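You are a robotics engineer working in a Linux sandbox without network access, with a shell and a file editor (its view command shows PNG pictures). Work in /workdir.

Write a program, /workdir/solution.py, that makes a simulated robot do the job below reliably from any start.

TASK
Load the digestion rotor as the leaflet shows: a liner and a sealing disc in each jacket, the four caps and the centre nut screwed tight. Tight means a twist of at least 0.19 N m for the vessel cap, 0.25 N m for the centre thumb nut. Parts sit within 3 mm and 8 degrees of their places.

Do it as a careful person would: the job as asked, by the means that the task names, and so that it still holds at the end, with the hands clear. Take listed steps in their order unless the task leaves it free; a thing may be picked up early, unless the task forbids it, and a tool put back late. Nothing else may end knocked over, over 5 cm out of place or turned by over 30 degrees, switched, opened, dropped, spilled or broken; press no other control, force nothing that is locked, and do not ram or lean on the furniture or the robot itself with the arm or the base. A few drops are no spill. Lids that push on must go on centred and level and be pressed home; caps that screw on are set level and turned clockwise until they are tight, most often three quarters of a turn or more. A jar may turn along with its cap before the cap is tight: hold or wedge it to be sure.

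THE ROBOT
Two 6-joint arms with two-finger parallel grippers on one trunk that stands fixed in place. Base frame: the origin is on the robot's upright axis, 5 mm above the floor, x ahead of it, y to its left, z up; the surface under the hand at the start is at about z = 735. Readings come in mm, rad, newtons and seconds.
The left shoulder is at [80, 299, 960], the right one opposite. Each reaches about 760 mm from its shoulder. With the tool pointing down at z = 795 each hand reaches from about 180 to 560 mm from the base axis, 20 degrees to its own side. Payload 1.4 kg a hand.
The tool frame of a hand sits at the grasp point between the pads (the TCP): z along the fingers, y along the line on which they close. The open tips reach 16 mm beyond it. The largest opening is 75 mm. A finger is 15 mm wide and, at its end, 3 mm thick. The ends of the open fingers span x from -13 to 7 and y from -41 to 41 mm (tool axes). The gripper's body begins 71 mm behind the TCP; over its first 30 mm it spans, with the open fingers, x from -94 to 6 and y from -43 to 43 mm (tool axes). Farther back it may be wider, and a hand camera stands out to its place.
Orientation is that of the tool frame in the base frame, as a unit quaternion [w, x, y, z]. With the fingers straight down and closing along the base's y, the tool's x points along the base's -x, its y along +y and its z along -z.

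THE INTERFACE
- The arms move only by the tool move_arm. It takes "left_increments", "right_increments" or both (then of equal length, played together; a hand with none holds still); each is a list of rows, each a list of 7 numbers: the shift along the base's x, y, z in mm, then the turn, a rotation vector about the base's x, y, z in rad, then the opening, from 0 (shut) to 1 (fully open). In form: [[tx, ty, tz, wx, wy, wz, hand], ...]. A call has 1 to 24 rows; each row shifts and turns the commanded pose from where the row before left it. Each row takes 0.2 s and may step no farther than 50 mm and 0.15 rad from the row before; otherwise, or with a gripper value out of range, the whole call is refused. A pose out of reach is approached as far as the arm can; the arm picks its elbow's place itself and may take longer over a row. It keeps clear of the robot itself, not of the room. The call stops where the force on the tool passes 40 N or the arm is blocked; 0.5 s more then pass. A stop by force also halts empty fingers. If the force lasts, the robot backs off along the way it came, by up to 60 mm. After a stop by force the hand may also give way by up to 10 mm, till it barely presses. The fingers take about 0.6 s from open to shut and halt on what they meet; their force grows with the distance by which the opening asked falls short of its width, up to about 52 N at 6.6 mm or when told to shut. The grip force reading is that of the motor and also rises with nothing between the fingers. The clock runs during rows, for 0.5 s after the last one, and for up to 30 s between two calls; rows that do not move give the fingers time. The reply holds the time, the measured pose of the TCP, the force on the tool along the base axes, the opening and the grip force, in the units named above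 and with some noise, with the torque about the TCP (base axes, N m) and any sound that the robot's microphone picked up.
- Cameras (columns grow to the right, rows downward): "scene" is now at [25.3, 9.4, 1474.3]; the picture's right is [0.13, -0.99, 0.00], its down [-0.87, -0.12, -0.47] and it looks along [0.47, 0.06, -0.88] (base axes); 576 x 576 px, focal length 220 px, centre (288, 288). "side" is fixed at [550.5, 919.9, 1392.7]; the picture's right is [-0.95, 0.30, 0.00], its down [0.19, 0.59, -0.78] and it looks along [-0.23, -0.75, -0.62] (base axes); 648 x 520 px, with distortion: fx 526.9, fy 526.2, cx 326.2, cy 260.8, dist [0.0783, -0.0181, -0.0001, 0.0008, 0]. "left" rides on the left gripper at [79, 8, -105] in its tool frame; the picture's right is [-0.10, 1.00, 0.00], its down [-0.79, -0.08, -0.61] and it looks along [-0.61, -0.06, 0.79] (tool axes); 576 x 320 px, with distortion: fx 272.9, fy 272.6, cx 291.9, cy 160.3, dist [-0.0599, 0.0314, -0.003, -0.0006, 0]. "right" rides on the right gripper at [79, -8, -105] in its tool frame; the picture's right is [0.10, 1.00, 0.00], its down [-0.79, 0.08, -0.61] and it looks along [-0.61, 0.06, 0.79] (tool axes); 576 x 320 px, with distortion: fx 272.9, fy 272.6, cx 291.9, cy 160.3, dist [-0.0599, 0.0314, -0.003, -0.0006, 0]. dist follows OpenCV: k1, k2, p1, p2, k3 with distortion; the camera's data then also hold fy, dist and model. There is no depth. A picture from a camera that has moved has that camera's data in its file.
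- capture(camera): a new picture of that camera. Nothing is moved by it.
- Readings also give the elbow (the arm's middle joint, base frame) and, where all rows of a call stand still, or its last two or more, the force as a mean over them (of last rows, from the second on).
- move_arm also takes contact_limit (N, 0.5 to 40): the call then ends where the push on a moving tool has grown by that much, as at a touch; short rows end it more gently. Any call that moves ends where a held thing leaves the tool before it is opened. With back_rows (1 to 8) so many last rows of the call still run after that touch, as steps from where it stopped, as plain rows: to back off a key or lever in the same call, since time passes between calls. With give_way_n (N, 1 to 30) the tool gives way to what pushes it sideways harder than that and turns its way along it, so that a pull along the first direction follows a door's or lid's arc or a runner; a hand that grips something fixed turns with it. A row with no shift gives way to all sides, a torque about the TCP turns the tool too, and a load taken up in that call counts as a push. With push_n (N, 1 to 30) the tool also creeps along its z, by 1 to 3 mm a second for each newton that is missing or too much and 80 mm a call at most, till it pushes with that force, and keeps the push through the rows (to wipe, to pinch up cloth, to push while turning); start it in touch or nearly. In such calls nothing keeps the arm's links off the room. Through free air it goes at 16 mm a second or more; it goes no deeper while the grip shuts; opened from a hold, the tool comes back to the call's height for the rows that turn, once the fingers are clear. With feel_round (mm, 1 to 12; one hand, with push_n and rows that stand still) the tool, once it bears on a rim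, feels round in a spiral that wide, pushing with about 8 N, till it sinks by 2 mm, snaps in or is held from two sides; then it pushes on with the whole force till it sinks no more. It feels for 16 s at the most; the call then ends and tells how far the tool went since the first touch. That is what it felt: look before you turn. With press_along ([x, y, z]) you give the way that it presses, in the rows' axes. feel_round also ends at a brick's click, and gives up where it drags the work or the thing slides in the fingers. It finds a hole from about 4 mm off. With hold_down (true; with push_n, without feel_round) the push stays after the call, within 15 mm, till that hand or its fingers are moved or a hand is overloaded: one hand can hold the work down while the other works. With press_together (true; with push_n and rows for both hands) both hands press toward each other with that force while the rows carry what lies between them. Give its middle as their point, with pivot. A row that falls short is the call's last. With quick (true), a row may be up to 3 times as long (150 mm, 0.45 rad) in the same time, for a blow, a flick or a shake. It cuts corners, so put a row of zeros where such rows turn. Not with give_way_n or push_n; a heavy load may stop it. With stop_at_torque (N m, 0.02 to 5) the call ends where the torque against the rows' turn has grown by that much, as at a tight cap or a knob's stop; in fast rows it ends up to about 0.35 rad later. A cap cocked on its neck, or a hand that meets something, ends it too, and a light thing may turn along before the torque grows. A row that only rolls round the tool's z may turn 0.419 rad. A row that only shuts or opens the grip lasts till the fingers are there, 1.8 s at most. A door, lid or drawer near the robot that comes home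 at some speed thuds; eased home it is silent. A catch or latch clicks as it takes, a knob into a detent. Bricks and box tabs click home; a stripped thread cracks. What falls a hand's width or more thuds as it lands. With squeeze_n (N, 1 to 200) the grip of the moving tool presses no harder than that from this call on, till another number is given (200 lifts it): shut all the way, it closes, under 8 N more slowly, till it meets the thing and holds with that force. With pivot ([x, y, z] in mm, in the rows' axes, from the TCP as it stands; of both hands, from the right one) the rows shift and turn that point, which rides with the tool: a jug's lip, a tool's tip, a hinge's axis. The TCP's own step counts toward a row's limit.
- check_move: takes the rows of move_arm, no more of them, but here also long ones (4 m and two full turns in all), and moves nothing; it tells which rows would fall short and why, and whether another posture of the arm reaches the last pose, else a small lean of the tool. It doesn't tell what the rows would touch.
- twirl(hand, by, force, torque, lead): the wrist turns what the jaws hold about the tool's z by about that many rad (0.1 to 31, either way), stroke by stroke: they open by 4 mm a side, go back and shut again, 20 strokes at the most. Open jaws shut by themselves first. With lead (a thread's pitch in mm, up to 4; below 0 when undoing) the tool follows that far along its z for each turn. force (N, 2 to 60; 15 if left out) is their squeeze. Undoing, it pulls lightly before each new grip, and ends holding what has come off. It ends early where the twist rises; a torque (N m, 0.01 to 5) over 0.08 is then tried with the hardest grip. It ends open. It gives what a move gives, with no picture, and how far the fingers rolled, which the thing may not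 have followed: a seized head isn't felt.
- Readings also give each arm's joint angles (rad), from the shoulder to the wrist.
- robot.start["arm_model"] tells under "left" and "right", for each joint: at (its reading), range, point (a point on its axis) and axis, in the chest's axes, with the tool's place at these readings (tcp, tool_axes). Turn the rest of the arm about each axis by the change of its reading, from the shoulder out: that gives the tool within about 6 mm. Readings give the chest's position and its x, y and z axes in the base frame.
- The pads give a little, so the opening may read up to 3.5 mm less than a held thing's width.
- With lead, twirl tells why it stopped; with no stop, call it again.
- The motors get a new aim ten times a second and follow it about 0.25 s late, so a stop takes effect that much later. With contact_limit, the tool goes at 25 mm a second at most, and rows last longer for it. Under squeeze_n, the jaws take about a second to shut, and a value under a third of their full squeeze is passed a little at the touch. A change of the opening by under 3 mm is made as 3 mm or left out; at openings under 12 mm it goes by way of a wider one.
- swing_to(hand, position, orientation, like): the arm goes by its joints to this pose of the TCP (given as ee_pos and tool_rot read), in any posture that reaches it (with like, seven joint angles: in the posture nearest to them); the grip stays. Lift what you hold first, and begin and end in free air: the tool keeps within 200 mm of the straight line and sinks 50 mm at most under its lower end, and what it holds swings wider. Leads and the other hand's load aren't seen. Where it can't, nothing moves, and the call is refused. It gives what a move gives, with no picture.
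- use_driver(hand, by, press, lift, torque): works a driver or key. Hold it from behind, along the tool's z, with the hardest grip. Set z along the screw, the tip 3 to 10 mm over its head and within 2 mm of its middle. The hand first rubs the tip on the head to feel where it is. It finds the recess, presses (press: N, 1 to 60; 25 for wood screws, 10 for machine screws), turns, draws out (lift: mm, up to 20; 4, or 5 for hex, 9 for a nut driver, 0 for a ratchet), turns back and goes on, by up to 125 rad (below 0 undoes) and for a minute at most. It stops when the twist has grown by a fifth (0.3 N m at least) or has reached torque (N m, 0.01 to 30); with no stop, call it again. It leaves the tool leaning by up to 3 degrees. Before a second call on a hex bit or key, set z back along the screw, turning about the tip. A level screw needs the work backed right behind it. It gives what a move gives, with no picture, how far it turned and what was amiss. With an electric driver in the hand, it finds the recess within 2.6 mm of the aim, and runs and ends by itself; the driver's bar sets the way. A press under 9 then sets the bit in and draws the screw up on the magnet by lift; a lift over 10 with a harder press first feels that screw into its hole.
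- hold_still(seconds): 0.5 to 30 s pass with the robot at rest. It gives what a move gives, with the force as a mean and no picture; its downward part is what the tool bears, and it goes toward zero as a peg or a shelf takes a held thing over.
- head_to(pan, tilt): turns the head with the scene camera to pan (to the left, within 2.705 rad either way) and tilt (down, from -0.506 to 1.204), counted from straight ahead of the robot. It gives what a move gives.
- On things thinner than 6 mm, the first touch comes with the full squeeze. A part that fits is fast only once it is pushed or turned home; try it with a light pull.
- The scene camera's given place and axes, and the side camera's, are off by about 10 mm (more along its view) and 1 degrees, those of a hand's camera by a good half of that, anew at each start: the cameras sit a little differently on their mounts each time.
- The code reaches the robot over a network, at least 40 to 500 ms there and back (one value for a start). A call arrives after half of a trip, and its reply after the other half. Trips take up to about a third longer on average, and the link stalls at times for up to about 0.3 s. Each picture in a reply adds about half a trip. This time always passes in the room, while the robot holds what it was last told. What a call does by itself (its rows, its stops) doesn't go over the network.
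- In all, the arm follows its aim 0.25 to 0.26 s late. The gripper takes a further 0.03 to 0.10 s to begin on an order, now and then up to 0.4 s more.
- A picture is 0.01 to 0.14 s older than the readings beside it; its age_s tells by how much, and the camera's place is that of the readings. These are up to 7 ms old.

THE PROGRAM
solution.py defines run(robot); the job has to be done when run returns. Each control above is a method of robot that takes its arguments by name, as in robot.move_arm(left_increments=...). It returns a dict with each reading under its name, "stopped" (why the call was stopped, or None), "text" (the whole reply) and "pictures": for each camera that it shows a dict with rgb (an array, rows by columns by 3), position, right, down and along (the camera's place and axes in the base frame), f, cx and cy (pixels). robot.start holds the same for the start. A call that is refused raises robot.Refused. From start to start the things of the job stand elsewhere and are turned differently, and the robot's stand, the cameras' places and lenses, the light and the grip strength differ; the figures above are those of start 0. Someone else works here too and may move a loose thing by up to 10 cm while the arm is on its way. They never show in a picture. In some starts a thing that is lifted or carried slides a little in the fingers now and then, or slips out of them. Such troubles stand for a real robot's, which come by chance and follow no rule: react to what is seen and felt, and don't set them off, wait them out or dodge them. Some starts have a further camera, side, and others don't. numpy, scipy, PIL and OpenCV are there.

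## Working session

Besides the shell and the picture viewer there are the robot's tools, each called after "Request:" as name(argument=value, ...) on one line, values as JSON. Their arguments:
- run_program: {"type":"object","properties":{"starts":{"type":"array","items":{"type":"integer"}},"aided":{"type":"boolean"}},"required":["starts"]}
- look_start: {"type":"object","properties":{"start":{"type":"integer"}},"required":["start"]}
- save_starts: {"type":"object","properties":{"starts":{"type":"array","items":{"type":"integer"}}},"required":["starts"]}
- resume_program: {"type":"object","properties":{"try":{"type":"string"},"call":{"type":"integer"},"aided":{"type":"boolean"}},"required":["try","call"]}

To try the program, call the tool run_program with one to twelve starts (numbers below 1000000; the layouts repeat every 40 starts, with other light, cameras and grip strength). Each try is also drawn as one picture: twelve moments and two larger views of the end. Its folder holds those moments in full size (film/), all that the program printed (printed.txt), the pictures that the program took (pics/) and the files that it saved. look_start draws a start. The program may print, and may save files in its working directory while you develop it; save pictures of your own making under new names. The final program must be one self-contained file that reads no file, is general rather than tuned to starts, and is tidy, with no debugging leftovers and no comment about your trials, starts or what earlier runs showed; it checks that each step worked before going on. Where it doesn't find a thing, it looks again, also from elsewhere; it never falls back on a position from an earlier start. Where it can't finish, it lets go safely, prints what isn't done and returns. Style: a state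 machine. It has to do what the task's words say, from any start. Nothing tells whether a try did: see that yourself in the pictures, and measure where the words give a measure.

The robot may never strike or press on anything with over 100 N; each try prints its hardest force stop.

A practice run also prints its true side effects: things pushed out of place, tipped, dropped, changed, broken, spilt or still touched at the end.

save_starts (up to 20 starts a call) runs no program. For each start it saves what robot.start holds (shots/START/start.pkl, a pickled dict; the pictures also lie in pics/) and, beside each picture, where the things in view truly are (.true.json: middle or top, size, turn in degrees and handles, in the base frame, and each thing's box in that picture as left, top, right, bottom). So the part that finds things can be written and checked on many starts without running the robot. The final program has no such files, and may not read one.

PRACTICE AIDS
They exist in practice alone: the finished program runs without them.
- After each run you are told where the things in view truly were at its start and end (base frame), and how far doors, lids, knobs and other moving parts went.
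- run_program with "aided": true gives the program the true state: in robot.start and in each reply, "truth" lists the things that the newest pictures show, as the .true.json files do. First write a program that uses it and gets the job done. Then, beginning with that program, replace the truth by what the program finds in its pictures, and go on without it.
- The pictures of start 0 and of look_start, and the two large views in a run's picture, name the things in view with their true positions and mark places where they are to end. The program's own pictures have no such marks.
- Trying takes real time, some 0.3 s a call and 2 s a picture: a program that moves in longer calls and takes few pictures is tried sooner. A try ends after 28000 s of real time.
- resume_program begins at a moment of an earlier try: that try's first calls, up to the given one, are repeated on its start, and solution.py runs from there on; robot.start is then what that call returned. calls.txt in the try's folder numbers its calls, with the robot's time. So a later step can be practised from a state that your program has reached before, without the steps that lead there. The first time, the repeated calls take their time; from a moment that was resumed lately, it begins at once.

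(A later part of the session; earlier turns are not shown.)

```bash
cd /workdir && cat src/40_view.py src/70_arm.py
```

```text
# ---------------------------------------------------------------- pictures

def ramp(value, low, high):
    return np.clip((value - low) / (high - low), 0, 1)


def picture_pose(picture):
    axes = np.array([picture['right'], picture['down'], picture['along']]).T
    return np.array(picture['position'], float), Rotation.from_matrix(axes).as_matrix()


class View:
    """A picture with its lens, its camera's frame, and how well each pixel matches each colour."""

    def __init__(self, picture, camera, tools, bench_z):
        self.camera = camera
        self.raw = np.asarray(picture['rgb'])
        self.height, self.width = self.raw.shape[:2]
        self.focal = np.array([picture['f'], picture.get('fy', picture['f'])])
        self.middle = np.array([picture['cx'], picture['cy']]) - 0.5
        self.distortion = np.array(picture.get('dist', np.zeros(5)), float)
        self.eye, self.axes = camera.pose()
        self.tools = tools
        self.seen = set()       # the things that it has confirmed
        self.mask_robot()
        self.rgb = self.balanced(bench_z)
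        self.likeness = self.classify(cv2.GaussianBlur(self.rgb, (0, 0), 0.6))

    def project(self, points):
        local = (points - self.eye) @ self.axes
        depth = np.maximum(local[..., 2], 1e-3)
        x, y = np.clip(local[..., 0] / depth, -20, 20), np.clip(local[..., 1] / depth, -20, 20)
        k1, k2, p1, p2, k3 = self.distortion
        r2 = np.minimum(x * x + y * y, 2.0)
        gain = 1 + r2 * (k1 + r2 * (k2 + r2 * k3)) + 2 * p1 * y + 2 * p2 * x
        return np.stack([x * gain + p2 * r2, y * gain + p1 * r2], -1) * self.focal + self.middle

    def rays(self, pixels):
        level = (np.asarray(pixels, float).reshape(-1, 1, 2) - self.middle) / self.focal
        level = cv2.undistortPoints(level, EYE, self.distortion).reshape(-1, 2)
        return unit(np.c_[level, np.ones(len(level))] @ self.axes.T)

    @staticmethod
    def sample(image, pixels, beyond=0.0):
        flat = np.clip(pixels, -9, 9999).astype(np.float32).reshape(-1, 2)
        sheet = np.resize(flat, (len(flat) // 512 + 1, 512, 2))
        values = cv2.remap(image, sheet, None, cv2.INTER_LINEAR, borderValue=beyond)
        return values.reshape((-1,) + image.shape[2:])[:len(flat)].reshape(pixels.shape[:-1] + image.shape[2:])

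    def mm_per_pixel(self, points):
        return norm(points - self.eye) / self.focal[0]

    def paint(self, mask, points, hull=True):
        points = points[(points - self.eye) @ self.axes[:, 2] > 15]
        if len(points) > 2:
            pixels = self.project(points).round().astype(np.int32)
            cv2.fillPoly(mask, [cv2.convexHull(pixels) if hull else pixels], 1.0)

    def mask_robot(self):
        """Mark where the robot hides the bench (hidden) and where it hides a held part (covered)."""
        hidden, covered = np.zeros((2, self.height, self.width), np.float32)
        self.paint(hidden, box_points(*CHEST_PLATE, 40) + [4, 0, 0])
        light = cv2.blur(self.raw.max(2), (3, 3))
        dark = light < 0.7 * np.median(np.r_[light[hidden == 0], 120])
        hidden = cv2.morphologyEx(hidden * dark, cv2.MORPH_OPEN, np.ones((17, 17)))
        for tool in self.tools:
            p, R = tool.pose()
            for sign in (1, -1):
                back, inside = [(face + [0, tool.gap / 2, 0]) * [1, sign, 1] @ R.T + p
                                for face in (FINGER_BACK, FINGER_INSIDE)]
                if tool is self.camera.parent:
                    self.paint(covered, back, False)
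                    self.paint(hidden, inside, False)
                else:
                    self.paint(hidden, np.vstack([back, inside]))
            if tool is self.camera.parent:
                self.paint(covered, box_points((-20, -45, -90), (7, 45, -58), 20) @ R.T + p)
                continue
            self.paint(hidden, GRIPPER_BODY @ R.T + p)
            joints = link_ends(tool.q) + ARM_BASE[tool.side]
            ball = 48 * unit(box_points((-1, -1, -1), (1, 1, 1), 1))
            for a, b in zip(joints, joints[1:]):
                self.paint(hidden, np.vstack([ball + a + (b - a) * share for share in np.linspace(0, 1, 5)]))
        self.covered = cv2.dilate(covered, np.ones((3, 3)))
        self.hidden = cv2.dilate(np.maximum(hidden, covered), np.ones((7, 7)))
        for mask in (self.covered, self.hidden):
            mask[:4], mask[-4:], mask[:, :4], mask[:, -4:] = 1, 1, 1, 1

    def balanced(self, bench_z):
        """The picture with its brightness and colour cast set by the bench top."""
        rgb, bench = self.raw.astype(np.float32), np.array([100, 112, 122], np.float32)
        pixels = grid(np.arange(6, self.width, 6), np.arange(6, self.height, 6))
        rays = self.rays(pixels)
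        spots = self.eye + rays * ((bench_z - self.eye[2]) / np.minimum(rays[:, 2], -1e-3))[:, None]
        colours = self.sample(rgb, pixels) + 1
        blueness = np.log(colours[:, 2] / colours[:, 0])
        plain = (abs(spots[:, 0] - 480) < 320) & (abs(spots[:, 1]) < 750) & (abs(blueness - 0.2) < 0.17) & \
                (colours[:, 1] > 45) & (colours[:, 1] < 185) & (self.sample(self.hidden, pixels) < 0.5)
        if plain.sum() < 40:
            return rgb
        level = np.percentile(colours[plain, 1], 40)
        tint = np.median(colours[plain] / colours[plain, 1:2], 0)
        return rgb * (np.clip(bench / bench[1] / tint, 0.88, 1.14) * np.clip(108 / level, 0.6, 1.8)).astype(np.float32)

    @staticmethod
    def classify(rgb):
        red, green, blue = np.log(rgb + 6).transpose(2, 0, 1)
        warmth, redness, light = red - blue, red - green, rgb[..., 1]
        grey = ramp(warmth, -0.17, -0.09) * ramp(warmth, 0.30, 0.18)
        reddish = ramp(redness - 0.62 * warmth, -0.03, 0.08)
        likeness = {WHITE: grey * ramp(light, 70, 115),
                    OCHRE: ramp(warmth, 0.22, 0.45) * ramp(redness, 0.03, 0.12) * (1 - reddish),
                    RED: ramp(redness, 0.15, 0.4) * reddish,
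                    RED_IN_GLARE: ramp(redness, 0.05, 0.17) * reddish,
                    BLUE: ramp(warmth, -0.40, -0.62),
                    NAVY: ramp(warmth, -0.28, -0.45),
                    BLACK: ramp(light, 98, 74) * ramp(abs(warmth) - 0.1 * ramp(light, 60, 35), 0.22, 0.12)}
        likeness.update({STEEL: grey, RED_RIMMED: likeness[RED].copy()})
        likeness = {colour: np.ascontiguousarray(image, np.float32) for colour, image in likeness.items()}
        for blob in cv2.findContours((likeness[RED] > 0.5).astype(np.uint8), cv2.RETR_EXTERNAL, cv2.CHAIN_APPROX_SIMPLE)[0]:
            cv2.fillConvexPoly(likeness[RED_RIMMED], cv2.convexHull(blob), 1.0)
        return likeness

    def mask_of(self, things, margin):
        """The pixels that the robot or these things account for."""
        mask = self.hidden.copy()
        for thing in things:
            p, R = thing.pose()
            for solid in thing.kind.solids:
                ends = (solid.bottom - margin / 2, solid.top + margin / 2)
                self.paint(mask, np.vstack([circle(solid.radius + margin, z, 16) + solid.at for z in ends]) @ R.T + p)
        return mask

    def shows(self, colour, points, mask):
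        """Mean likeness over the last axis of the points, and the share of them that is not masked."""
        pixels = self.project(points)
        clear = 1 - self.sample(mask, pixels, 1.0)
        return (self.sample(self.likeness[colour], pixels) * clear).sum(-1) / (clear.sum(-1) + 0.5), clear.mean(-1)

    def match(self, kind, feet, axes, mask):
        """How much it looks as if a part had its foot and its axis so, for many such poses."""
        body = kind.body
        sight = feet + axes * (body.bottom + body.top) / 2 - self.eye
        across = unit(np.cross(axes, sight))
        away = np.cross(across, axes) * -np.sign((sight * axes).sum(-1, keepdims=True) + 1e-9)
        levels = np.linspace(body.bottom + 1, body.top - 1, 4)
        inner = np.vstack([circle(0.75 * body.radius, z, 8) for z in levels])
        arc = circle(1, 0, 8)[1:4]
        rim = np.vstack([np.tile([(1, 0, 0), (-1, 0, 0)], (4, 1)), arc, -arc])
        rim_levels = np.r_[np.repeat(levels, 2), [body.top + 3] * 3, [body.bottom - 3] * 3]
        frames = np.stack([across, away, axes + 0 * across], 1)
        radius = body.radius + np.maximum(4, 2 * norm(sight) / self.focal[0])
        outer = rim * radius[:, None, None] + rim_levels[:, None] * up(1)
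        filled, visible = self.shows(body.colour, feet[:, None] + inner @ frames, mask)
        spilt, _ = self.shows(body.colour, feet[:, None] + outer @ frames, mask)
        return (filled - 0.8 * spilt) * ramp(visible, 0.15, 0.6)


class Outline:
    """Points on the visible edges of a frame, and where a view shows these edges."""

    def __init__(self, view, frame, points, tangents, colours, darker):
        self.view, self.frame, self.points, self.tangents = view, frame, points, tangents
        self.colours, self.darker = colours, darker
        self.found, self.normals, self.trust = np.zeros((len(points), 2)), None, np.zeros(len(points))

    @staticmethod
    def trace(view, frame, points, tangents):
        p, R = frame.pose()
        placed = points @ R.T + p
        pixels = view.project(placed)
        along = unit(view.project(placed + 0.2 * tangents @ R.T) - pixels)
        return placed, pixels, np.c_[along[:, 1], -along[:, 0]]

    @classmethod
    def of_thing(cls, view, thing, scene):
        """The outline of a thing together with all that sits on it."""
        pieces = []
        for member in (other for other in scene if other.rides_on(thing)):
            (p, R), (at, axes) = member.pose(), member.pose_in(thing)
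            for solid in member.kind.solids:
                corners, points, tangents = solid.outline((view.eye - p) @ R)
                pieces.append((corners @ axes.T + at, points @ axes.T + at, tangents @ axes.T))
        corners, points, tangents = (np.vstack(column) for column in zip(*pieces))
        placed, pixels, normals = cls.trace(view, thing, corners, tangents)
        mask = view.covered if thing.parent is view.camera.parent else view.hidden
        index = np.flatnonzero(view.sample(mask, pixels, 1.0) < 0.5)
        if not len(index):
            return cls(view, thing, points[index], tangents[index], np.zeros((0, 2), int), np.zeros(0))
        probes = pixels[index, None] + np.array([-2, -0.3, 0.3, 2])[:, None] * normals[index, None]
        depth, colour, face = (column.reshape(-1, 4) for column in cast(scene, view.eye, view.rays(probes)))
        nearer, slack = norm(placed[index] - view.eye)[:, None] - depth[:, 1:3], 2 + 2 * view.mm_per_pixel(placed[index])
        bore, alike = face == BORE, colour[:, :-1] == colour[:, 1:]
        darker = (bore[:, 2:].all(1) * 1.0 - bore[:, :2].all(1)) * (bore[:, 1] != bore[:, 2]) * alike[:, 1]
        clean = ((alike == [True, False, True]).all(1) | (darker != 0)) & (nearer.max(1) < 9 + slack) & (nearer.min(1) < slack)
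        return cls(view, thing, points[index[clean]], tangents[index[clean]], colour[clean, 1:3], darker[clean])

    @classmethod
    def of_fingers(cls, view, tool):
        points, tangents, outward = [], [], []
        for sign in (1, -1):
            for a, b, side in FINGER_OUTLINES:
                line = (np.linspace(a, b, 10) + [0, tool.gap / 2, 0]) * [1, sign, 1]
                points.append(line)
                tangents.append(np.tile(unit(line[1] - line[0]), (10, 1)))
                outward.append(np.tile([0, sign * side, 0], (10, 1)))
        points, tangents = np.vstack(points), np.vstack(tangents)
        _, pixels, normals = cls.trace(view, tool, points, tangents)
        beside = cls.trace(view, tool, points + np.vstack(outward), tangents)[1]
        leaving = ((beside - pixels) * normals).sum(1) > 0
        colours = np.where(leaving[:, None], [BLACK, OTHER], [OTHER, BLACK])
        return cls(view, tool, points, tangents, colours, np.where(leaving, -1.0, 1.0))

    def quality(self, step, before, after):
        """How well a step in colour between two pixels suits each edge; the edges run along the first axis."""
        like = np.zeros((2, 2) + before.shape[:-1])
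        for side in (0, 1):
            for colour in set(self.colours[:, side]) - {OTHER}:
                rows = self.colours[:, side] == colour
                like[side][:, rows] = self.view.sample(self.view.likeness[colour], np.array([before[rows], after[rows]]))
        first, second = self.colours[:, :1], self.colours[:, 1:]
        fits_before = np.where(first == OTHER, 1 - 0.75 * like[1, 0], 0.15 + 0.85 * like[0, 0])
        fits_after = np.where(second == OTHER, 1 - 0.75 * like[0, 1], 0.15 + 0.85 * like[1, 1])
        fits = np.where(first == second, 0.6 * np.maximum(fits_before, fits_after), fits_before * fits_after)
        return ramp(norm(step), 0.35, 1.6) * fits * (self.darker[:, None] * step.sum(-1) <= 0)

    def scan(self, shifts, blur):
        """How well the outline suits the view, give or take so many pixels, after each of these shifts."""
        view = self.view
        placed, _, normals = self.trace(view, self.frame, self.points, self.tangents)
        pixels = view.project(placed[:, None] + shifts)
        before, after = pixels - blur * normals[:, None], pixels + blur * normals[:, None]
        step = np.sqrt(view.sample(view.rgb, after) + 10) - np.sqrt(view.sample(view.rgb, before) + 10)
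        return self.quality(step, before, after).mean(0)

    def search(self, reach):
        """Look across each edge, this many pixels either way, for the step between its two colours."""
        view = self.view
        _, pixels, normals = self.trace(view, self.frame, self.points, self.tangents)
        offsets = np.arange(-reach - 2.5, reach + 2.51, 0.5)
        lines = pixels[:, None] + offsets[:, None] * normals[:, None]
        along = np.c_[-normals[:, 1], normals[:, 0]][:, None]
        profile = np.sqrt(sum(view.sample(view.rgb, lines + k * along) for k in (-1, 0, 1)) / 3 + 10)
        step = profile[:, 6:-2] - profile[:, 2:-6]
        strength = norm(step)
        quality = self.quality(step, lines[:, :-8], lines[:, 8:])[:, 1:-1]
        quality *= (strength[:, 1:-1] >= strength[:, 2:]) & (strength[:, 1:-1] > strength[:, :-2])
        offsets = offsets[5:-5]
        best = (quality * np.sqrt(np.minimum(strength[:, 1:-1], 4)) * np.exp(-0.5 * (offsets / reach) ** 2)).argmax(1)
        rows = np.arange(len(best))
        a, b, c = (strength[rows, best + k] for k in range(3))
        shift = offsets[best] + np.clip(0.25 * (a - c) / np.minimum(a - 2 * b + c, -1e-6), -0.25, 0.25)
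        self.found, self.normals = pixels + shift[:, None] * normals, normals
        self.trust = ramp(quality[rows, best], 0.05, 0.5)

    def misses(self):
        p, R = self.frame.pose()
        return ((self.found - self.view.project(self.points @ R.T + p)) * self.normals).sum(1)

    def slopes(self):
        """How far each edge moves in the picture with a shift or turn of the frame against the camera."""
        p, R = self.frame.pose()
        placed = self.points @ R.T + p
        moved = self.view.project(placed[:, None] + 0.01 * EYE) - self.view.project(placed)[:, None]
        by_shift = (moved * self.normals[:, None]).sum(-1) / 0.01
        return np.c_[by_shift, np.cross(placed, by_shift)]

    def support(self):
        """The share of the outline that the view bears out; points that crowd together in the view count as one."""
        p, R = self.frame.pose()
        sights = self.points @ R.T + p - self.view.eye
        seen = unit(sights) * norm(sights).mean()
        weights = 1 / ramp(cdist(seen, seen), 4.4, 0).sum(1)
        return float(np.average(np.minimum(1, 2.5 * self.trust) * ramp(abs(self.misses()), 1.8, 0.9), weights=weights))

    def correct(self, prior, change, tolerance):
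        """One round of the iterated Kalman update. Returns the change from the prior and the new covariance."""
        belief, view = self.frame.belief, self.view
        misses, slopes = self.misses(), self.slopes()
        weights = self.trust / (1 + (misses / tolerance) ** 2) ** 2
        weights = weights / (0.45 ** 2 * (1 + weights.sum() / 15))
        relative = self.frame.motions() - view.camera.motions()
        information, spread = slopes.T * weights @ slopes, belief.cov @ relative.T
        gain = spread @ np.linalg.inv(np.eye(6) + information @ relative @ spread)
        change = gain @ (slopes.T @ (weights * misses) + information @ relative @ change)
        belief.set_means(prior, change)
        view.eye, view.axes = view.camera.pose()
        learnt = gain @ information @ spread.T
        return change, belief.cov - (learnt + learnt.T) / 2
# ---------------------------------------------------------------- moving

class Stopped(Exception):
    """A move ended early."""


def friction(q):
    """How far each joint comes to rest behind its aim."""
    return ([3.5, 5.5, 4.7, 5.8, 4.6, 3.3] + abs(gravity_load(q)) * [0, .85, .6, .3, .5, 0]) * 1e-3


class Arm:
    """Moves one arm along joint angles, aiming ahead of each joint by what its friction holds back."""
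    BIAS_DOUBT = np.diag(np.square([2, 2, 2, .012, .012, .012]))

    def __init__(self, robot, world, side, arms):
        self.robot, self.world, self.side, self.arms, self.tool = robot, world, side, arms, world.tools[side]
        self.given_mount = world.cameras[side].mean()
        self.rest = np.array([0.9 if side == 'left' else -0.9, -0.1, 1.6, 1.3, 0.0, 0.0])
        self.gap = FULL_GAP
        self.restart(robot.start)

    def restart(self, reply):
        """At the start and after any stop, the robot aims both arms at about where they are."""
        self.aim = self.command = read_angles(self.side, reply)
        self.sent = forward(self.command)
        self.bias, self.bias_doubt = np.r_[up(2), 0, 0, 0], self.BIAS_DOUBT    # a shift and turn added to each pose sent

    def held(self):
        return next((part for part in self.world.parts if part.parent is self.tool), None)

    def empty(self):
        return self.tool.gap < 15

    def read(self, q):
        self.tool.move(q, np.tanh((self.command - q) / 0.002))

    def send(self, commands, gap=None, **options):
        """Aim the motors at joint angles, a row each or more where a step is long; then move the fingers."""
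        pace, commands = 3 if options.get('quick') else 1, list(np.clip(commands, JOINT_LOW, JOINT_HIGH))
        steps = [(q, self.gap) for a, b in zip([self.command] + commands, commands)
                 for q in between(a, b, 40 * pace, 0.125 * pace)]
        steps += [] if gap is None else [(commands[-1], gap)]
        for first in range(0, len(steps), 24):
            rows = []
            for self.command, self.gap in steps[first:first + 24]:
                (p0, R0), (p, R) = self.sent, forward(self.command)
                self.sent = p, R = p + self.bias[:3], R @ rotm(self.bias[3:])
                rows.append([round(float(value), 6) for value in (*(p - p0), *rotv(R @ R0.T), self.gap / FULL_GAP)])
            reply = self.robot.move_arm(**{self.side + '_increments': rows}, **options)
            stopped = reply['stopped'] or 'out of reach' in reply['text'] and 'a row fell short'
            for arm in self.arms.values() if stopped else []:
                arm.restart(reply)
            self.tool.gap = reply[self.side + '_finger_gap']
            self.read(read_angles(self.side, reply))
            twisted = reply[self.side + '_wrist_torque'][2] > options.get('stop_at_torque', math.inf) + 0.08
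            slipped = self.gap == 0 and self.empty()
            if stopped or twisted or slipped:
                self.aim = self.tool.q
                self.tool.barred += [] if options or slipped else [commands[-1]]
                raise Stopped(stopped or ('the twist is high' if twisted else 'there is nothing between the fingers'))

    def follow(self, path, free=True, **options):
        """Go through the joint angles. In free air, learn from where the tool comes to rest."""
        path = np.array(path)
        self.aim = path[-1]
        path = np.where(abs(path - self.tool.q).max(0) < 0.002, self.tool.q, path)
        commands, heading, last = [], np.zeros(6), self.tool.q
        for q in path:
            moved = abs(q - last) > 0.0015
            heading, last = np.where(moved, np.sign(q - last), heading), np.where(moved, q, last)
            commands.append(q + friction(q) * heading)
        speed = abs(np.diff([self.tool.q, *path], axis=0)[-2:]).max()
        self.send(commands, **options)
        if free:
            self.learn_bias(math.hypot(0.0025, 0.06 * speed))

    def learn_bias(self, scatter):
        """Each joint comes to rest within about the scatter; what is left over is the bias."""
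        (p, R), (at, axes), joints = forward(self.aim), forward(self.tool.q), jacobian(self.tool.q)
        if norm(p - at) > 25:
            raise Stopped('the arm is held back')
        joints[3:] = axes.T @ joints[3:]
        gain = self.bias_doubt @ np.linalg.inv(self.bias_doubt + scatter ** 2 * joints @ joints.T + 0.1 * self.BIAS_DOUBT)
        limit = np.array([4, 4, 4, .012, .012, .012])
        self.bias = np.clip(self.bias + np.clip(gain @ np.r_[p - at, rotv(axes.T @ R)], -limit, limit), -3 * limit, 3 * limit)
        self.bias_doubt = self.bias_doubt - gain @ self.bias_doubt + 0.02 * self.BIAS_DOUBT

    def travel(self, goal):
        """Go to joint angles through free air."""
        held = self.held()
        shape = hand_points(max(self.gap, self.tool.gap))[::2]
        shape = np.vstack([shape, carried_points(held)]) if held else shape
        path = [self.tool.q]
        for corner in route(self.tool, goal, shape, Obstacles(self.world)):
            path += between(path[-1], corner, 34, 0.11)
        self.follow(path[1:-1] + [(path[-2] + 3 * goal) / 4, goal])

    def reach(self, p, R):
        goal = self.tool.solve(p, R)
        if joint_margin(goal) <= 0:
            raise Stopped('the pose is out of reach')
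        self.travel(goal)

    def glide(self, *legs, free=True):
        """Go along straight lines; each leg is a place, its axes and the length of a row."""
        path, (p0, R0) = [], self.tool.pose_at(self.aim)
        for p, R, step in legs:
            turn = rotv(R @ R0.T)
            count = max(1, math.ceil(max(norm(p - p0), 150 * norm(turn)) / step))
            path += [self.tool.solve(p0 + (p - p0) * k / count, rotm(turn * k / count) @ R0) for k in range(1, count + 1)]
            p0, R0 = p, R
        path = [q for q in path if joint_margin(q) > 0]
        if path:
            self.follow(self.allow_for_play(path), free)

    def allow_for_play(self, path):
        """The readings at which the joints, coming from where they are, are truly on the path."""
        slack = self.tool.errors[2]
        ahead = np.array(path) - self.tool.q - slack * self.tool.play
        return path - slack * np.where(abs(ahead) > 0.002, np.sign(ahead), self.tool.play)

    def rise(self, height, step=12.0):
        p, R = self.tool.pose()
        self.aim = self.tool.q + self.tool.errors[2] * self.tool.play
        self.glide((above(p, min(height, 10)), R, 5), (above(p, height), R, step))

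    def off_by(self, p, R, point):
        """How far a point of the tool frame is from where this pose would put it; height counts for less."""
        at, axes = self.tool.pose()
        return norm((at + axes @ point - p - R @ point) * [1, 1, 0.7])

    def settle(self, p, R, point, tolerance):
        for allowed in tolerance * np.array([1, 1, 1.4, 1.8]):
            if self.off_by(p, R, point) > allowed:
                self.glide((p, R, 5))

    def grip(self, gap):
        """Move the fingers, with the motors aimed where the joints are."""
        self.send([self.tool.q], gap)

    def park(self):
        if abs(self.tool.q - self.rest).max() > 0.1:
            self.travel(self.rest)

    def look(self):
        picture = self.robot.capture(camera=self.side)['pictures'][self.side]
        eye, axes = picture_pose(picture)
        R = axes @ self.given_mount[1].T
        q = inverse(eye - R @ self.given_mount[0] - ARM_BASE[self.side], R)
        if q is not None and abs(q - self.tool.q).max() < 0.05:
            self.read(q)
        return self.world.observe(self.side, picture)
```

```bash
cd /workdir && cat src/60_plan.py
```

```text
# ---------------------------------------------------------------- keeping clear

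class Clutter:
    """Whatever else stands about, as far as a view from the head shows it, and what it does not show beyond the bench."""
    STEP, CORNER, SHAPE = 8.0, np.array([60.0, -960.0, 0.0]), (120, 240, 44)

    def __init__(self, world, view):
        self.bench = world.bench
        smooth = cv2.GaussianBlur(view.rgb, (0, 0), 1.0) + 6
        light, warmth = smooth[..., 1], np.log(smooth[..., 0] / smooth[..., 2])
        known = view.mask_of(world.located(), 10)
        other = ((light < 78) | (light > 172) | (abs(warmth + 0.19) > 0.17)) & (known < 0.5)
        floor = (light > 150) & (warmth < 0.04)
        heights = np.arange(self.SHAPE[2]) * self.STEP
        cells = self.CORNER + self.bench.p + self.STEP * grid(*map(np.arange, self.SHAPE[:2]), [0])
        unknown = (view.sample(0 * known, view.project(cells), 1.0) > 0.5) & (world.from_edge(cells) < -40)
        standing = np.flatnonzero(unknown | (view.sample(other.astype(np.float32), view.project(cells)) > 0.5))
        pixels = view.project(cells[standing, None] + heights[:, None] * up(1))
        filled = np.where(heights < 100, view.sample(other.astype(np.float32), pixels, 1.0),
                          view.sample((other & ~floor).astype(np.float32), pixels, 1.0)) > 0.5
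        solid = np.zeros((len(cells), len(heights)), bool)
        solid[standing] = (np.cumsum(~filled, 1) <= heights / 60) & filled
        solid = ndimage.binary_opening(solid.reshape(self.SHAPE), np.ones((2, 2, 1)))
        self.field = self.STEP * (ndimage.distance_transform_edt(~solid) - ndimage.distance_transform_edt(solid))

    def distances(self, points):
        cells = np.clip(np.rint((points - self.bench.p - self.CORNER) / self.STEP), 0, np.array(self.SHAPE) - 1)
        return self.field[tuple(cells.astype(int).T)]


class Obstacles:
    """The things as upright columns, with the bench, the robot's chest plate and the clutter."""

    def __init__(self, world, without=(), more=()):
        self.bench_z, self.clutter = world.bench.p[2], world.clutter
        columns = [*BODY_COLUMNS, *more]
        for thing in world.located():
            if thing in without or isinstance(thing.parent, Tool):
                continue
            (p, R), kind = thing.pose(), thing.kind
            if kind in (ROTOR, SHIELD):
                columns += [(*(p + R @ solid.at)[:2], solid.radius, p[2] + solid.top) for solid in kind.solids]
            else:
                shares = (0.5,) if abs(R[2, 2]) > 0.98 else (0.2, 0.5, 0.8)
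                columns += [(*(p + R[:, 2] * kind.height * share)[:2], kind.radius, top_of(thing)[2]) for share in shares]
        self.columns = np.array(columns, float)

    def clearance(self, points):
        """Distance from the nearest of the points to the nearest thing, up to 60 mm."""
        low, high = points.min(0), points.max(0)
        x, y, radius, top = self.columns.T
        near = (np.hypot(x - np.clip(x, low[0], high[0]), y - np.clip(y, low[1], high[1])) < radius + 60) & (top + 60 > low[2])
        if not near.any():
            return 60.0
        points = points[points[:, 2] < top[near].max() + 60]
        beside = np.hypot(points[:, :1] - x[near], points[:, 1:2] - y[near]) - radius[near]
        above = points[:, 2:] - top[near]
        return min(60.0, np.where((beside > 0) & (above > 0), np.hypot(beside, above), np.maximum(beside, above)).min())

    def room(self, points):
        """Distances to the things, the chest plate, the bench and the clutter."""
        return np.array([self.clearance(points), from_plate(points), points[:, 2].min() - self.bench_z,
                         self.clutter.distances(points).min() if self.clutter else 60.0])


def carried_points(part):
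    """Points on a held part, in the tool frame."""
    rims = [circle(solid.radius, z, 24 if solid.radius > 40 else 10) for solid in part.kind.solids
            for z in np.linspace(solid.bottom, solid.top, 2 + int((solid.top - solid.bottom) / 15))]
    rims += [circle(radius, 0, 16) for radius in np.arange(12, part.kind.radius - 15, 16)]
    return np.vstack(rims) @ part.R.T + part.p


def between(a, b, shift, turn):
    """Joint angles from a to b, without a, in steps that move the TCP no more than this."""
    poses = [forward(q) for q in np.linspace(a, b, 7)]
    pace = max(max(norm(p1 - p0) / shift, norm(rotv(R1 @ R0.T)) / turn) for (p0, R0), (p1, R1) in zip(poses, poses[1:]))
    count = max(1, math.ceil(max(6 * pace, abs(b - a).max() / (2 * turn))))
    return list(np.linspace(a, b, count + 1)[1:])


def route(tool, goal, shape, obstacles):
    """Corners, in joint angles, of a way to the goal that keeps the hand and its load clear."""
    start, margin = tool.q, np.array([30.0, 30.0, 30.0, 20.0])

    def place(q):
        p, R = tool.pose_at(q)
        return with_wrist(shape, q) @ R.T + p

    def raised(q, height):
        p, R = tool.pose_at(q)
        rise = max(0.0, obstacles.bench_z + height - p[2])
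        straight = tool.solve(above(p, rise), R)
        if joint_margin(straight) > 0.05 and abs(straight - q).max() < 0.8:
            return straight
        return q - np.eye(6)[1] * rise / max(300.0, apart(p, ARM_BASE[tool.side]))

    ends = [(place(q), obstacles.room(place(q))) for q in (start, goal)]

    def shortfall(corners, enough):
        worst = 0.0
        for a, b in zip([start] + corners, corners):
            for q in between(a, b, 14, 0.12):
                points = place(q)
                needed = np.min([margin] + [room - 3 + 0.15 * norm(points[0] - end[0]) for end, room in ends], 0)
                worst = max(worst, ((needed - obstacles.room(points)) * [1, 1, 1, 0.4]).max())
                if worst >= enough:
                    return worst
        return worst

    ways = [[goal]] + [[raised(start, height), raised(goal, height), goal] for height in range(110, 400, 35)]
    chance = np.random.default_rng(0)
    for height in np.tile([180, 240, 300], 8):
        a, b = raised(start, height), raised(goal, height)
        detour = (a + b) / 2 + [0, -0.2, 0.2, 0, 0, 0] + chance.normal(0, 0.2, 6)
        ways.append([a, np.clip(detour, JOINT_LOW + 0.1, JOINT_HIGH - 0.1), b, goal])
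    best, least = None, math.inf
    for corners in ways:
        lacking = shortfall(corners, least)
        if lacking < least:
            best, least = corners, lacking
        if least < 3:
            break
    return best


# ---------------------------------------------------------------- choosing grasps

YAW_STEP = PI / 24
YAWS = np.arange(48) * YAW_STEP
TILTS = np.r_[-0.6, -0.4, -0.2, np.arange(12) * 0.1]
HOVER = 42.0
DRAG_GAP, DRAG_COST = 3.0, 25.0
SLACKS, SLACK_COST = (0, -0.1, 0.1, -0.2, 0.2), 25.0    # a part let go this far off its resting lean settles by itself
SIGHT_LINE = np.linspace([79, 0, -105], [12, 0, 5], 10)

# The hand, tilt and yaw to take a part by, and its seat or else a spot on the bench.
# laying: the tool's yaw and tilt at that spot, if the part cannot be stood upright there.
# dragging: the tool's pose from the part's top, if the part is not lifted but drawn there.
# bank: how far the tool is turned about the axis of a lying part to take it.
Plan = namedtuple('Plan', 'cost part side tilt yaw seat spot laying dragging bank', defaults=(None,) * 8 + (0.0,))
NO_PLAN = Plan(math.inf)


def cheapest(plans):
    return min(plans, key=lambda plan: plan.cost, default=NO_PLAN)


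def pick_gap(kind):
    return kind.width + 20


def release_gap(kind):
    return kind.width + 10


def poor_view(kind):
    """The cost of each tilt at which the hand's camera hardly sees the held part's foot and its seat."""
    return lack(0.5 if kind.height > 50 else 0.65, TILTS[:, None], 0.12) + lack(TILTS[:, None], -0.2, 0.12)


def grip_place(part):
    """The point of a part that is to come between the fingertips."""
    (p, R), kind = part.pose(), part.kind
    return p + R[:, 2] * (kind.grip if R[2, 2] > -0.7 else max(kind.body.bottom + 0.5, kind.height / 2))


def lack(value, wanted, scale):
    return (np.maximum(0, wanted - value) / scale) ** 2


def posture_cost(tool, p, R, shape, obstacles, rise):
    """How awkward it is to come down by the rise to this pose; infinite if it cannot be done."""
    q = tool.solve(p, R)
    if joint_margin(q) < 0.03:
        return math.inf
    margin = min(joint_margin(q), joint_margin(tool.solve(above(p, rise), R)))
    if margin < 0.03:
        return math.inf
    shape = with_wrist(shape, q)
    points = shape @ R.T + p
    things, plate, bench, clutter = obstacles.room(points)
    least = min(things, points[shape[:, 2] < -30, 2].min() - obstacles.bench_z)
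    plate = min(plate, from_plate(OPEN_TIPS @ R.T + p) + 4)
    if least < 2.5 or plate < -4 or bench < -1:
        return math.inf
    blind = (obstacles.room(SIGHT_LINE @ R.T + p)[:2] < 6) @ [2, 12]
    return lack(least, 16, 5) + lack(plate, 16, 5) + min(12, lack(clutter, 16, 8)) + blind + \
        lack(margin, 0.25, 0.12) + lack(q[2], 1.0, 0.35) + 0.5 * q[4] ** 4 + 0.15 * q[5] ** 2 + 10 * tool.trouble_at(q)


def posture_costs(world, place, gap, obstacles, rise, tilts=TILTS, yaws=YAWS, bank=0.0, ahead=0.0):
    """The cost of having a place, or a point so far ahead of it, between the fingertips, by hand, tilt and yaw."""
    costs, shape = np.full((2, len(tilts), len(yaws)), math.inf), hand_points(gap)
    for s, t, y in np.ndindex(costs.shape):
        point = place + ahead * rz(yaws[y])[:, 0]
        offset = point - ARM_BASE[SIDES[s]]
        if norm(offset[:2]) < 560 + 290 * math.hypot(tilts[t], bank) and abs(wrap(yaws[y] - bearing(offset))) < 2.6:
            R = tool_axes(yaws[y], tilts[t], bank)
            costs[s, t, y] = posture_cost(world.tools[SIDES[s]], point - R @ GRIP_POINT, R, shape, obstacles, rise)
    return costs


def best_pair(taking, putting, turn=None):
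    """Cheapest hand, tilt and yaw to take a part by; turn is what it must be turned by, up to sixths of a turn."""
    if turn is None:
        later = putting.min(2, keepdims=True)
    else:
        first, sixth = math.floor(turn / YAW_STEP), len(YAWS) // 6
        putting = np.maximum(putting, np.roll(putting, -1, 2))
        later = np.min([np.roll(putting, -first - sixth * k, 2) for k in range(6)], 0)
    total = taking + later + 4 * (TILTS[:, None] - 0.4) ** 2
    s, t, y = np.unravel_index(total.argmin(), total.shape)
    return total.min(), SIDES[s], TILTS[t], YAWS[y]


def free_spots(world, part, count):
    """A few places of the bench, well apart and best first, where the part may be set down."""
    spots = grid(np.arange(250, 620, 15), np.arange(-480, 481, 15), [world.bench.p[2]])
    spots = spots[world.from_edge(spots) > 55 + part.kind.radius]
    x, y, radius, _ = Obstacles(world, [part]).columns.T
    space = np.minimum((np.hypot(spots[:, :1] - x, spots[:, 1:2] - y) - radius).min(1), world.clutter.distances(spots))
    space = space - part.kind.radius
    remote = np.hypot(spots[:, 0] - 350, spots[:, 1]) + 4 * np.maximum(0, 310 - spots[:, 0])
    merit = np.where(space > 25, np.minimum(space, 70) - 0.1 * remote, -math.inf)
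    chosen = []
    while len(chosen) < count and merit.max() > -math.inf:
        chosen.append(spots[merit.argmax()])
        merit[norm(spots - chosen[-1]) < 90] = -math.inf
    return chosen


def bench_costs(world, part, point, *angles):
    return posture_costs(world, point, pick_gap(part.kind), Obstacles(world, [part]), HOVER, *angles)


def plan_relay(world, part, taking, putting):
    """How to set a part down where it can be taken again for one of its seats."""
    plans = []
    for spot in free_spots(world, part, 5):
        relay = bench_costs(world, part, spot + up(part.kind.grip))
        cost, side, tilt, yaw = best_pair(taking, relay)
        onward = min(best_pair(relay, put)[0] for put in putting)
        plans.append(Plan(cost + onward + 4, part, side, tilt, yaw, spot=spot))
    return cheapest(plans)


def plan_righting(world, part, handicap, laid):
    """How to stand a fallen part up, or else how to lay it so that this can be done next; it has been laid so often."""
    kind, R, step = part.kind, part.pose()[1], PI / 32
    tilts, yaws, inverted = np.arange(-11, 14) * step, YAWS[::2], R[2, 2] < -0.7
    first_yaws = yaws if inverted else bearing(R[:, 2]) + np.array([0, PI])
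    banks = np.zeros(1) if inverted else np.arange(-4, 5) * 0.12
    taking = np.array([bench_costs(world, part, grip_place(part), tilts, first_yaws, bank) + 25 * bank ** 2 for bank in banks])
    banks, taking, plans = banks[taking.argmin(0)], taking.min(0) + handicap, []
    lowering = lean(R) - (PI / 2 if inverted else kind.lying)

    def after(costs, turn):
        """The costs of letting go when the tool has been tilted on by about this much, by the tilt that it began with."""
        costs = np.pad(costs, ((0, 0), (1, 1), (0, 0)), constant_values=math.inf)
        return np.min([costs.take(np.arange(len(tilts)) + 1 + round((turn + slack) / step), 1, mode='clip') +
                       SLACK_COST * abs(slack) for slack in SLACKS], 0)

    for spot in free_spots(world, part, 5):
        # The sense is 1 where the part's top points ahead of the hand, and -1 where it points back.
        standing = bench_costs(world, part, spot + up(kind.grip), tilts, yaws).min(2, keepdims=True)
        flat = {sense: bench_costs(world, part, spot + up(kind.radius), tilts, yaws, 0, sense * (kind.grip - kind.height / 2))
                for sense in (1, -1)}
        again = {sense: (flat[sense] + after(standing, sense * kind.lying)).min((0, 1)) for sense in flat}
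        detour = 4 + laid * (3 + 2 * (apart(spot, part.centre()) < 60))
        for way, sense in enumerate(flat):
            raising = after(standing, sense * lean(R))
            laying = after(flat[sense], sense * lowering) + np.minimum(again[sense], np.roll(again[-sense], len(yaws) // 2))
            for s, t, y in np.argwhere(taking < math.inf):
                if inverted or y == way:
                    plan = Plan(taking[s, t, y], part, SIDES[s], tilts[t], first_yaws[y], None, spot, bank=banks[s, t, y])
                    plans += [plan._replace(cost=plan.cost + raising[s, t, 0]),
                              plan._replace(cost=plan.cost + laying[s, t].min() + detour,
                                            laying=(yaws[laying[s, t].argmin()], tilts[t] + sense * lowering))]
    return cheapest(plans)


def top_of(part):
    return part.centre() + up(extent(part.kind, part.pose()[1][2, 2]))


def plan_dragging(world, part, handicap=0):
    """How to draw a part that the fingers cannot get round to a better spot, with the shut fingertips on its top."""
    obstacles, shape, top = Obstacles(world, [part]), hand_points(DRAG_GAP), top_of(part)
    fingers, best = shape[shape[:, 2] > -30], NO_PLAN

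    def awkwardness(spot, side):
        track = np.linspace(top, spot, 4)[1:] * [1, 1, 0] + world.bench.p
        space = min(*obstacles.room(track)[[0, 1, 3]], world.from_edge(track)[-1]) - part.kind.radius
        return apart(spot, ARM_BASE[side] + [300, 0, 0]) + lack(space, 25, 3)

    for side, tool in world.tools.items():
        spots = sorted(((awkwardness(spot, side), spot) for spot in top + circle(60, 0, 16)), key=lambda pair: pair[0])[:3]
        for skew, tilt, roll in grid((-0.5, -0.2, 0, 0.2, 0.5), np.arange(-14, 28) * 0.05, np.arange(-12, 13) * 0.16):
            R = tool_axes(bearing(top - ARM_BASE[side]) + skew, tilt) @ rz(roll)
            heights = fingers @ R[2]
            tip = fingers[heights < heights.min() + 2].mean(0)
            if tip[2] < 10 or posture_cost(tool, top - R @ tip, R, shape, obstacles, 25) >= best.cost:
                continue
            for effort, spot in spots:
                for share in (0.5, 0.25, 0):    # a part drawn by its far side does not tip over
                    offset = unit(top - spot) * share * part.kind.solids[-1].radius - R @ tip
                    first, last = (posture_cost(tool, point + offset, R, shape, obstacles, 25) for point in (top, spot))
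                    cost = first + 0.3 * last + abs(tilt) + 30 * (0.5 - share) + 0.1 * (effort - spots[0][0])
                    if cost < best.cost:
                        best = Plan(cost, part, side, tilt, tool_yaw(R), spot=spot, dragging=(offset, R))
    return best._replace(cost=best.cost + DRAG_COST + handicap)


def longest_run(flags):
    """First index and length of the longest run of true flags round a circle."""
    best, length = (0, 0), 0
    for index, flag in enumerate(np.tile(flags, 2)):
        length = length + 1 if flag else 0
        if length > best[1]:
            best = (index - length + 1, length)
    return best


def best_stroke(costs, side):
    """The hand, the tilt and the range of yaws with which to turn something about the vertical."""
    choices = []
    for limit in (7, 15, 40):
        for s, t in np.ndindex(costs.shape[:2]):
            first, count = longest_run(costs[s, t] < limit)
            if count > 2:
                cost = 60 / (count - 1) + 0.4 * np.roll(costs[s, t], -first)[:count].mean() + 0.5 * (SIDES[s] != side) + limit
                choices.append((cost, SIDES[s], TILTS[t], first * YAW_STEP, (first + count - 1) * YAW_STEP))
    if not choices:
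        raise Stopped('there is no room to turn the hand')
    return min(choices)[1:]


def viewing_angles(world, sides, target, skew, axis):
    """A hand and its joint angles to look at a point from a safe distance, askew to an axis or else to the arm's line."""
    obstacles, sight, shape = Obstacles(world), np.array([-0.36, 0.0, 0.93]), hand_points(FULL_GAP)
    choices = grid(range(len(sides)), np.arange(-4, 5) * 0.4, np.arange(-5, 4) * 0.2 + 0.1, (270, 320, 380))
    lines = np.array([bearing(target - ARM_BASE[side]) for side in sides])[choices[:, 0].astype(int)]
    errors = choices - [0, 0, 0.3, 270]
    errors[:, 1] -= skew if axis is None else wrap(bearing(axis) + skew - lines, PI)
    choices[:, 1] += lines
    for index, yaw, tilt, distance in choices[np.argsort(abs(errors) @ [0.7, 1, 1.5, 0.006])]:
        side, R = sides[int(index)], tool_axes(yaw, tilt)
        p = target - R @ (distance * sight + world.cameras[side].p)
        q, line = world.tools[side].solve(p, R), target - np.linspace(110, distance, 8)[:, None] * (R @ sight)
        if joint_margin(q) > 0.08 and world.tools[side].trouble_at(q) < 0.2 and (obstacles.room(line)[:2] > [0, 35]).all() and \
                (obstacles.room(with_wrist(shape, q) @ R.T + p) > [45, 45, 120, 30]).all():
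            return side, q
    return None, None
```

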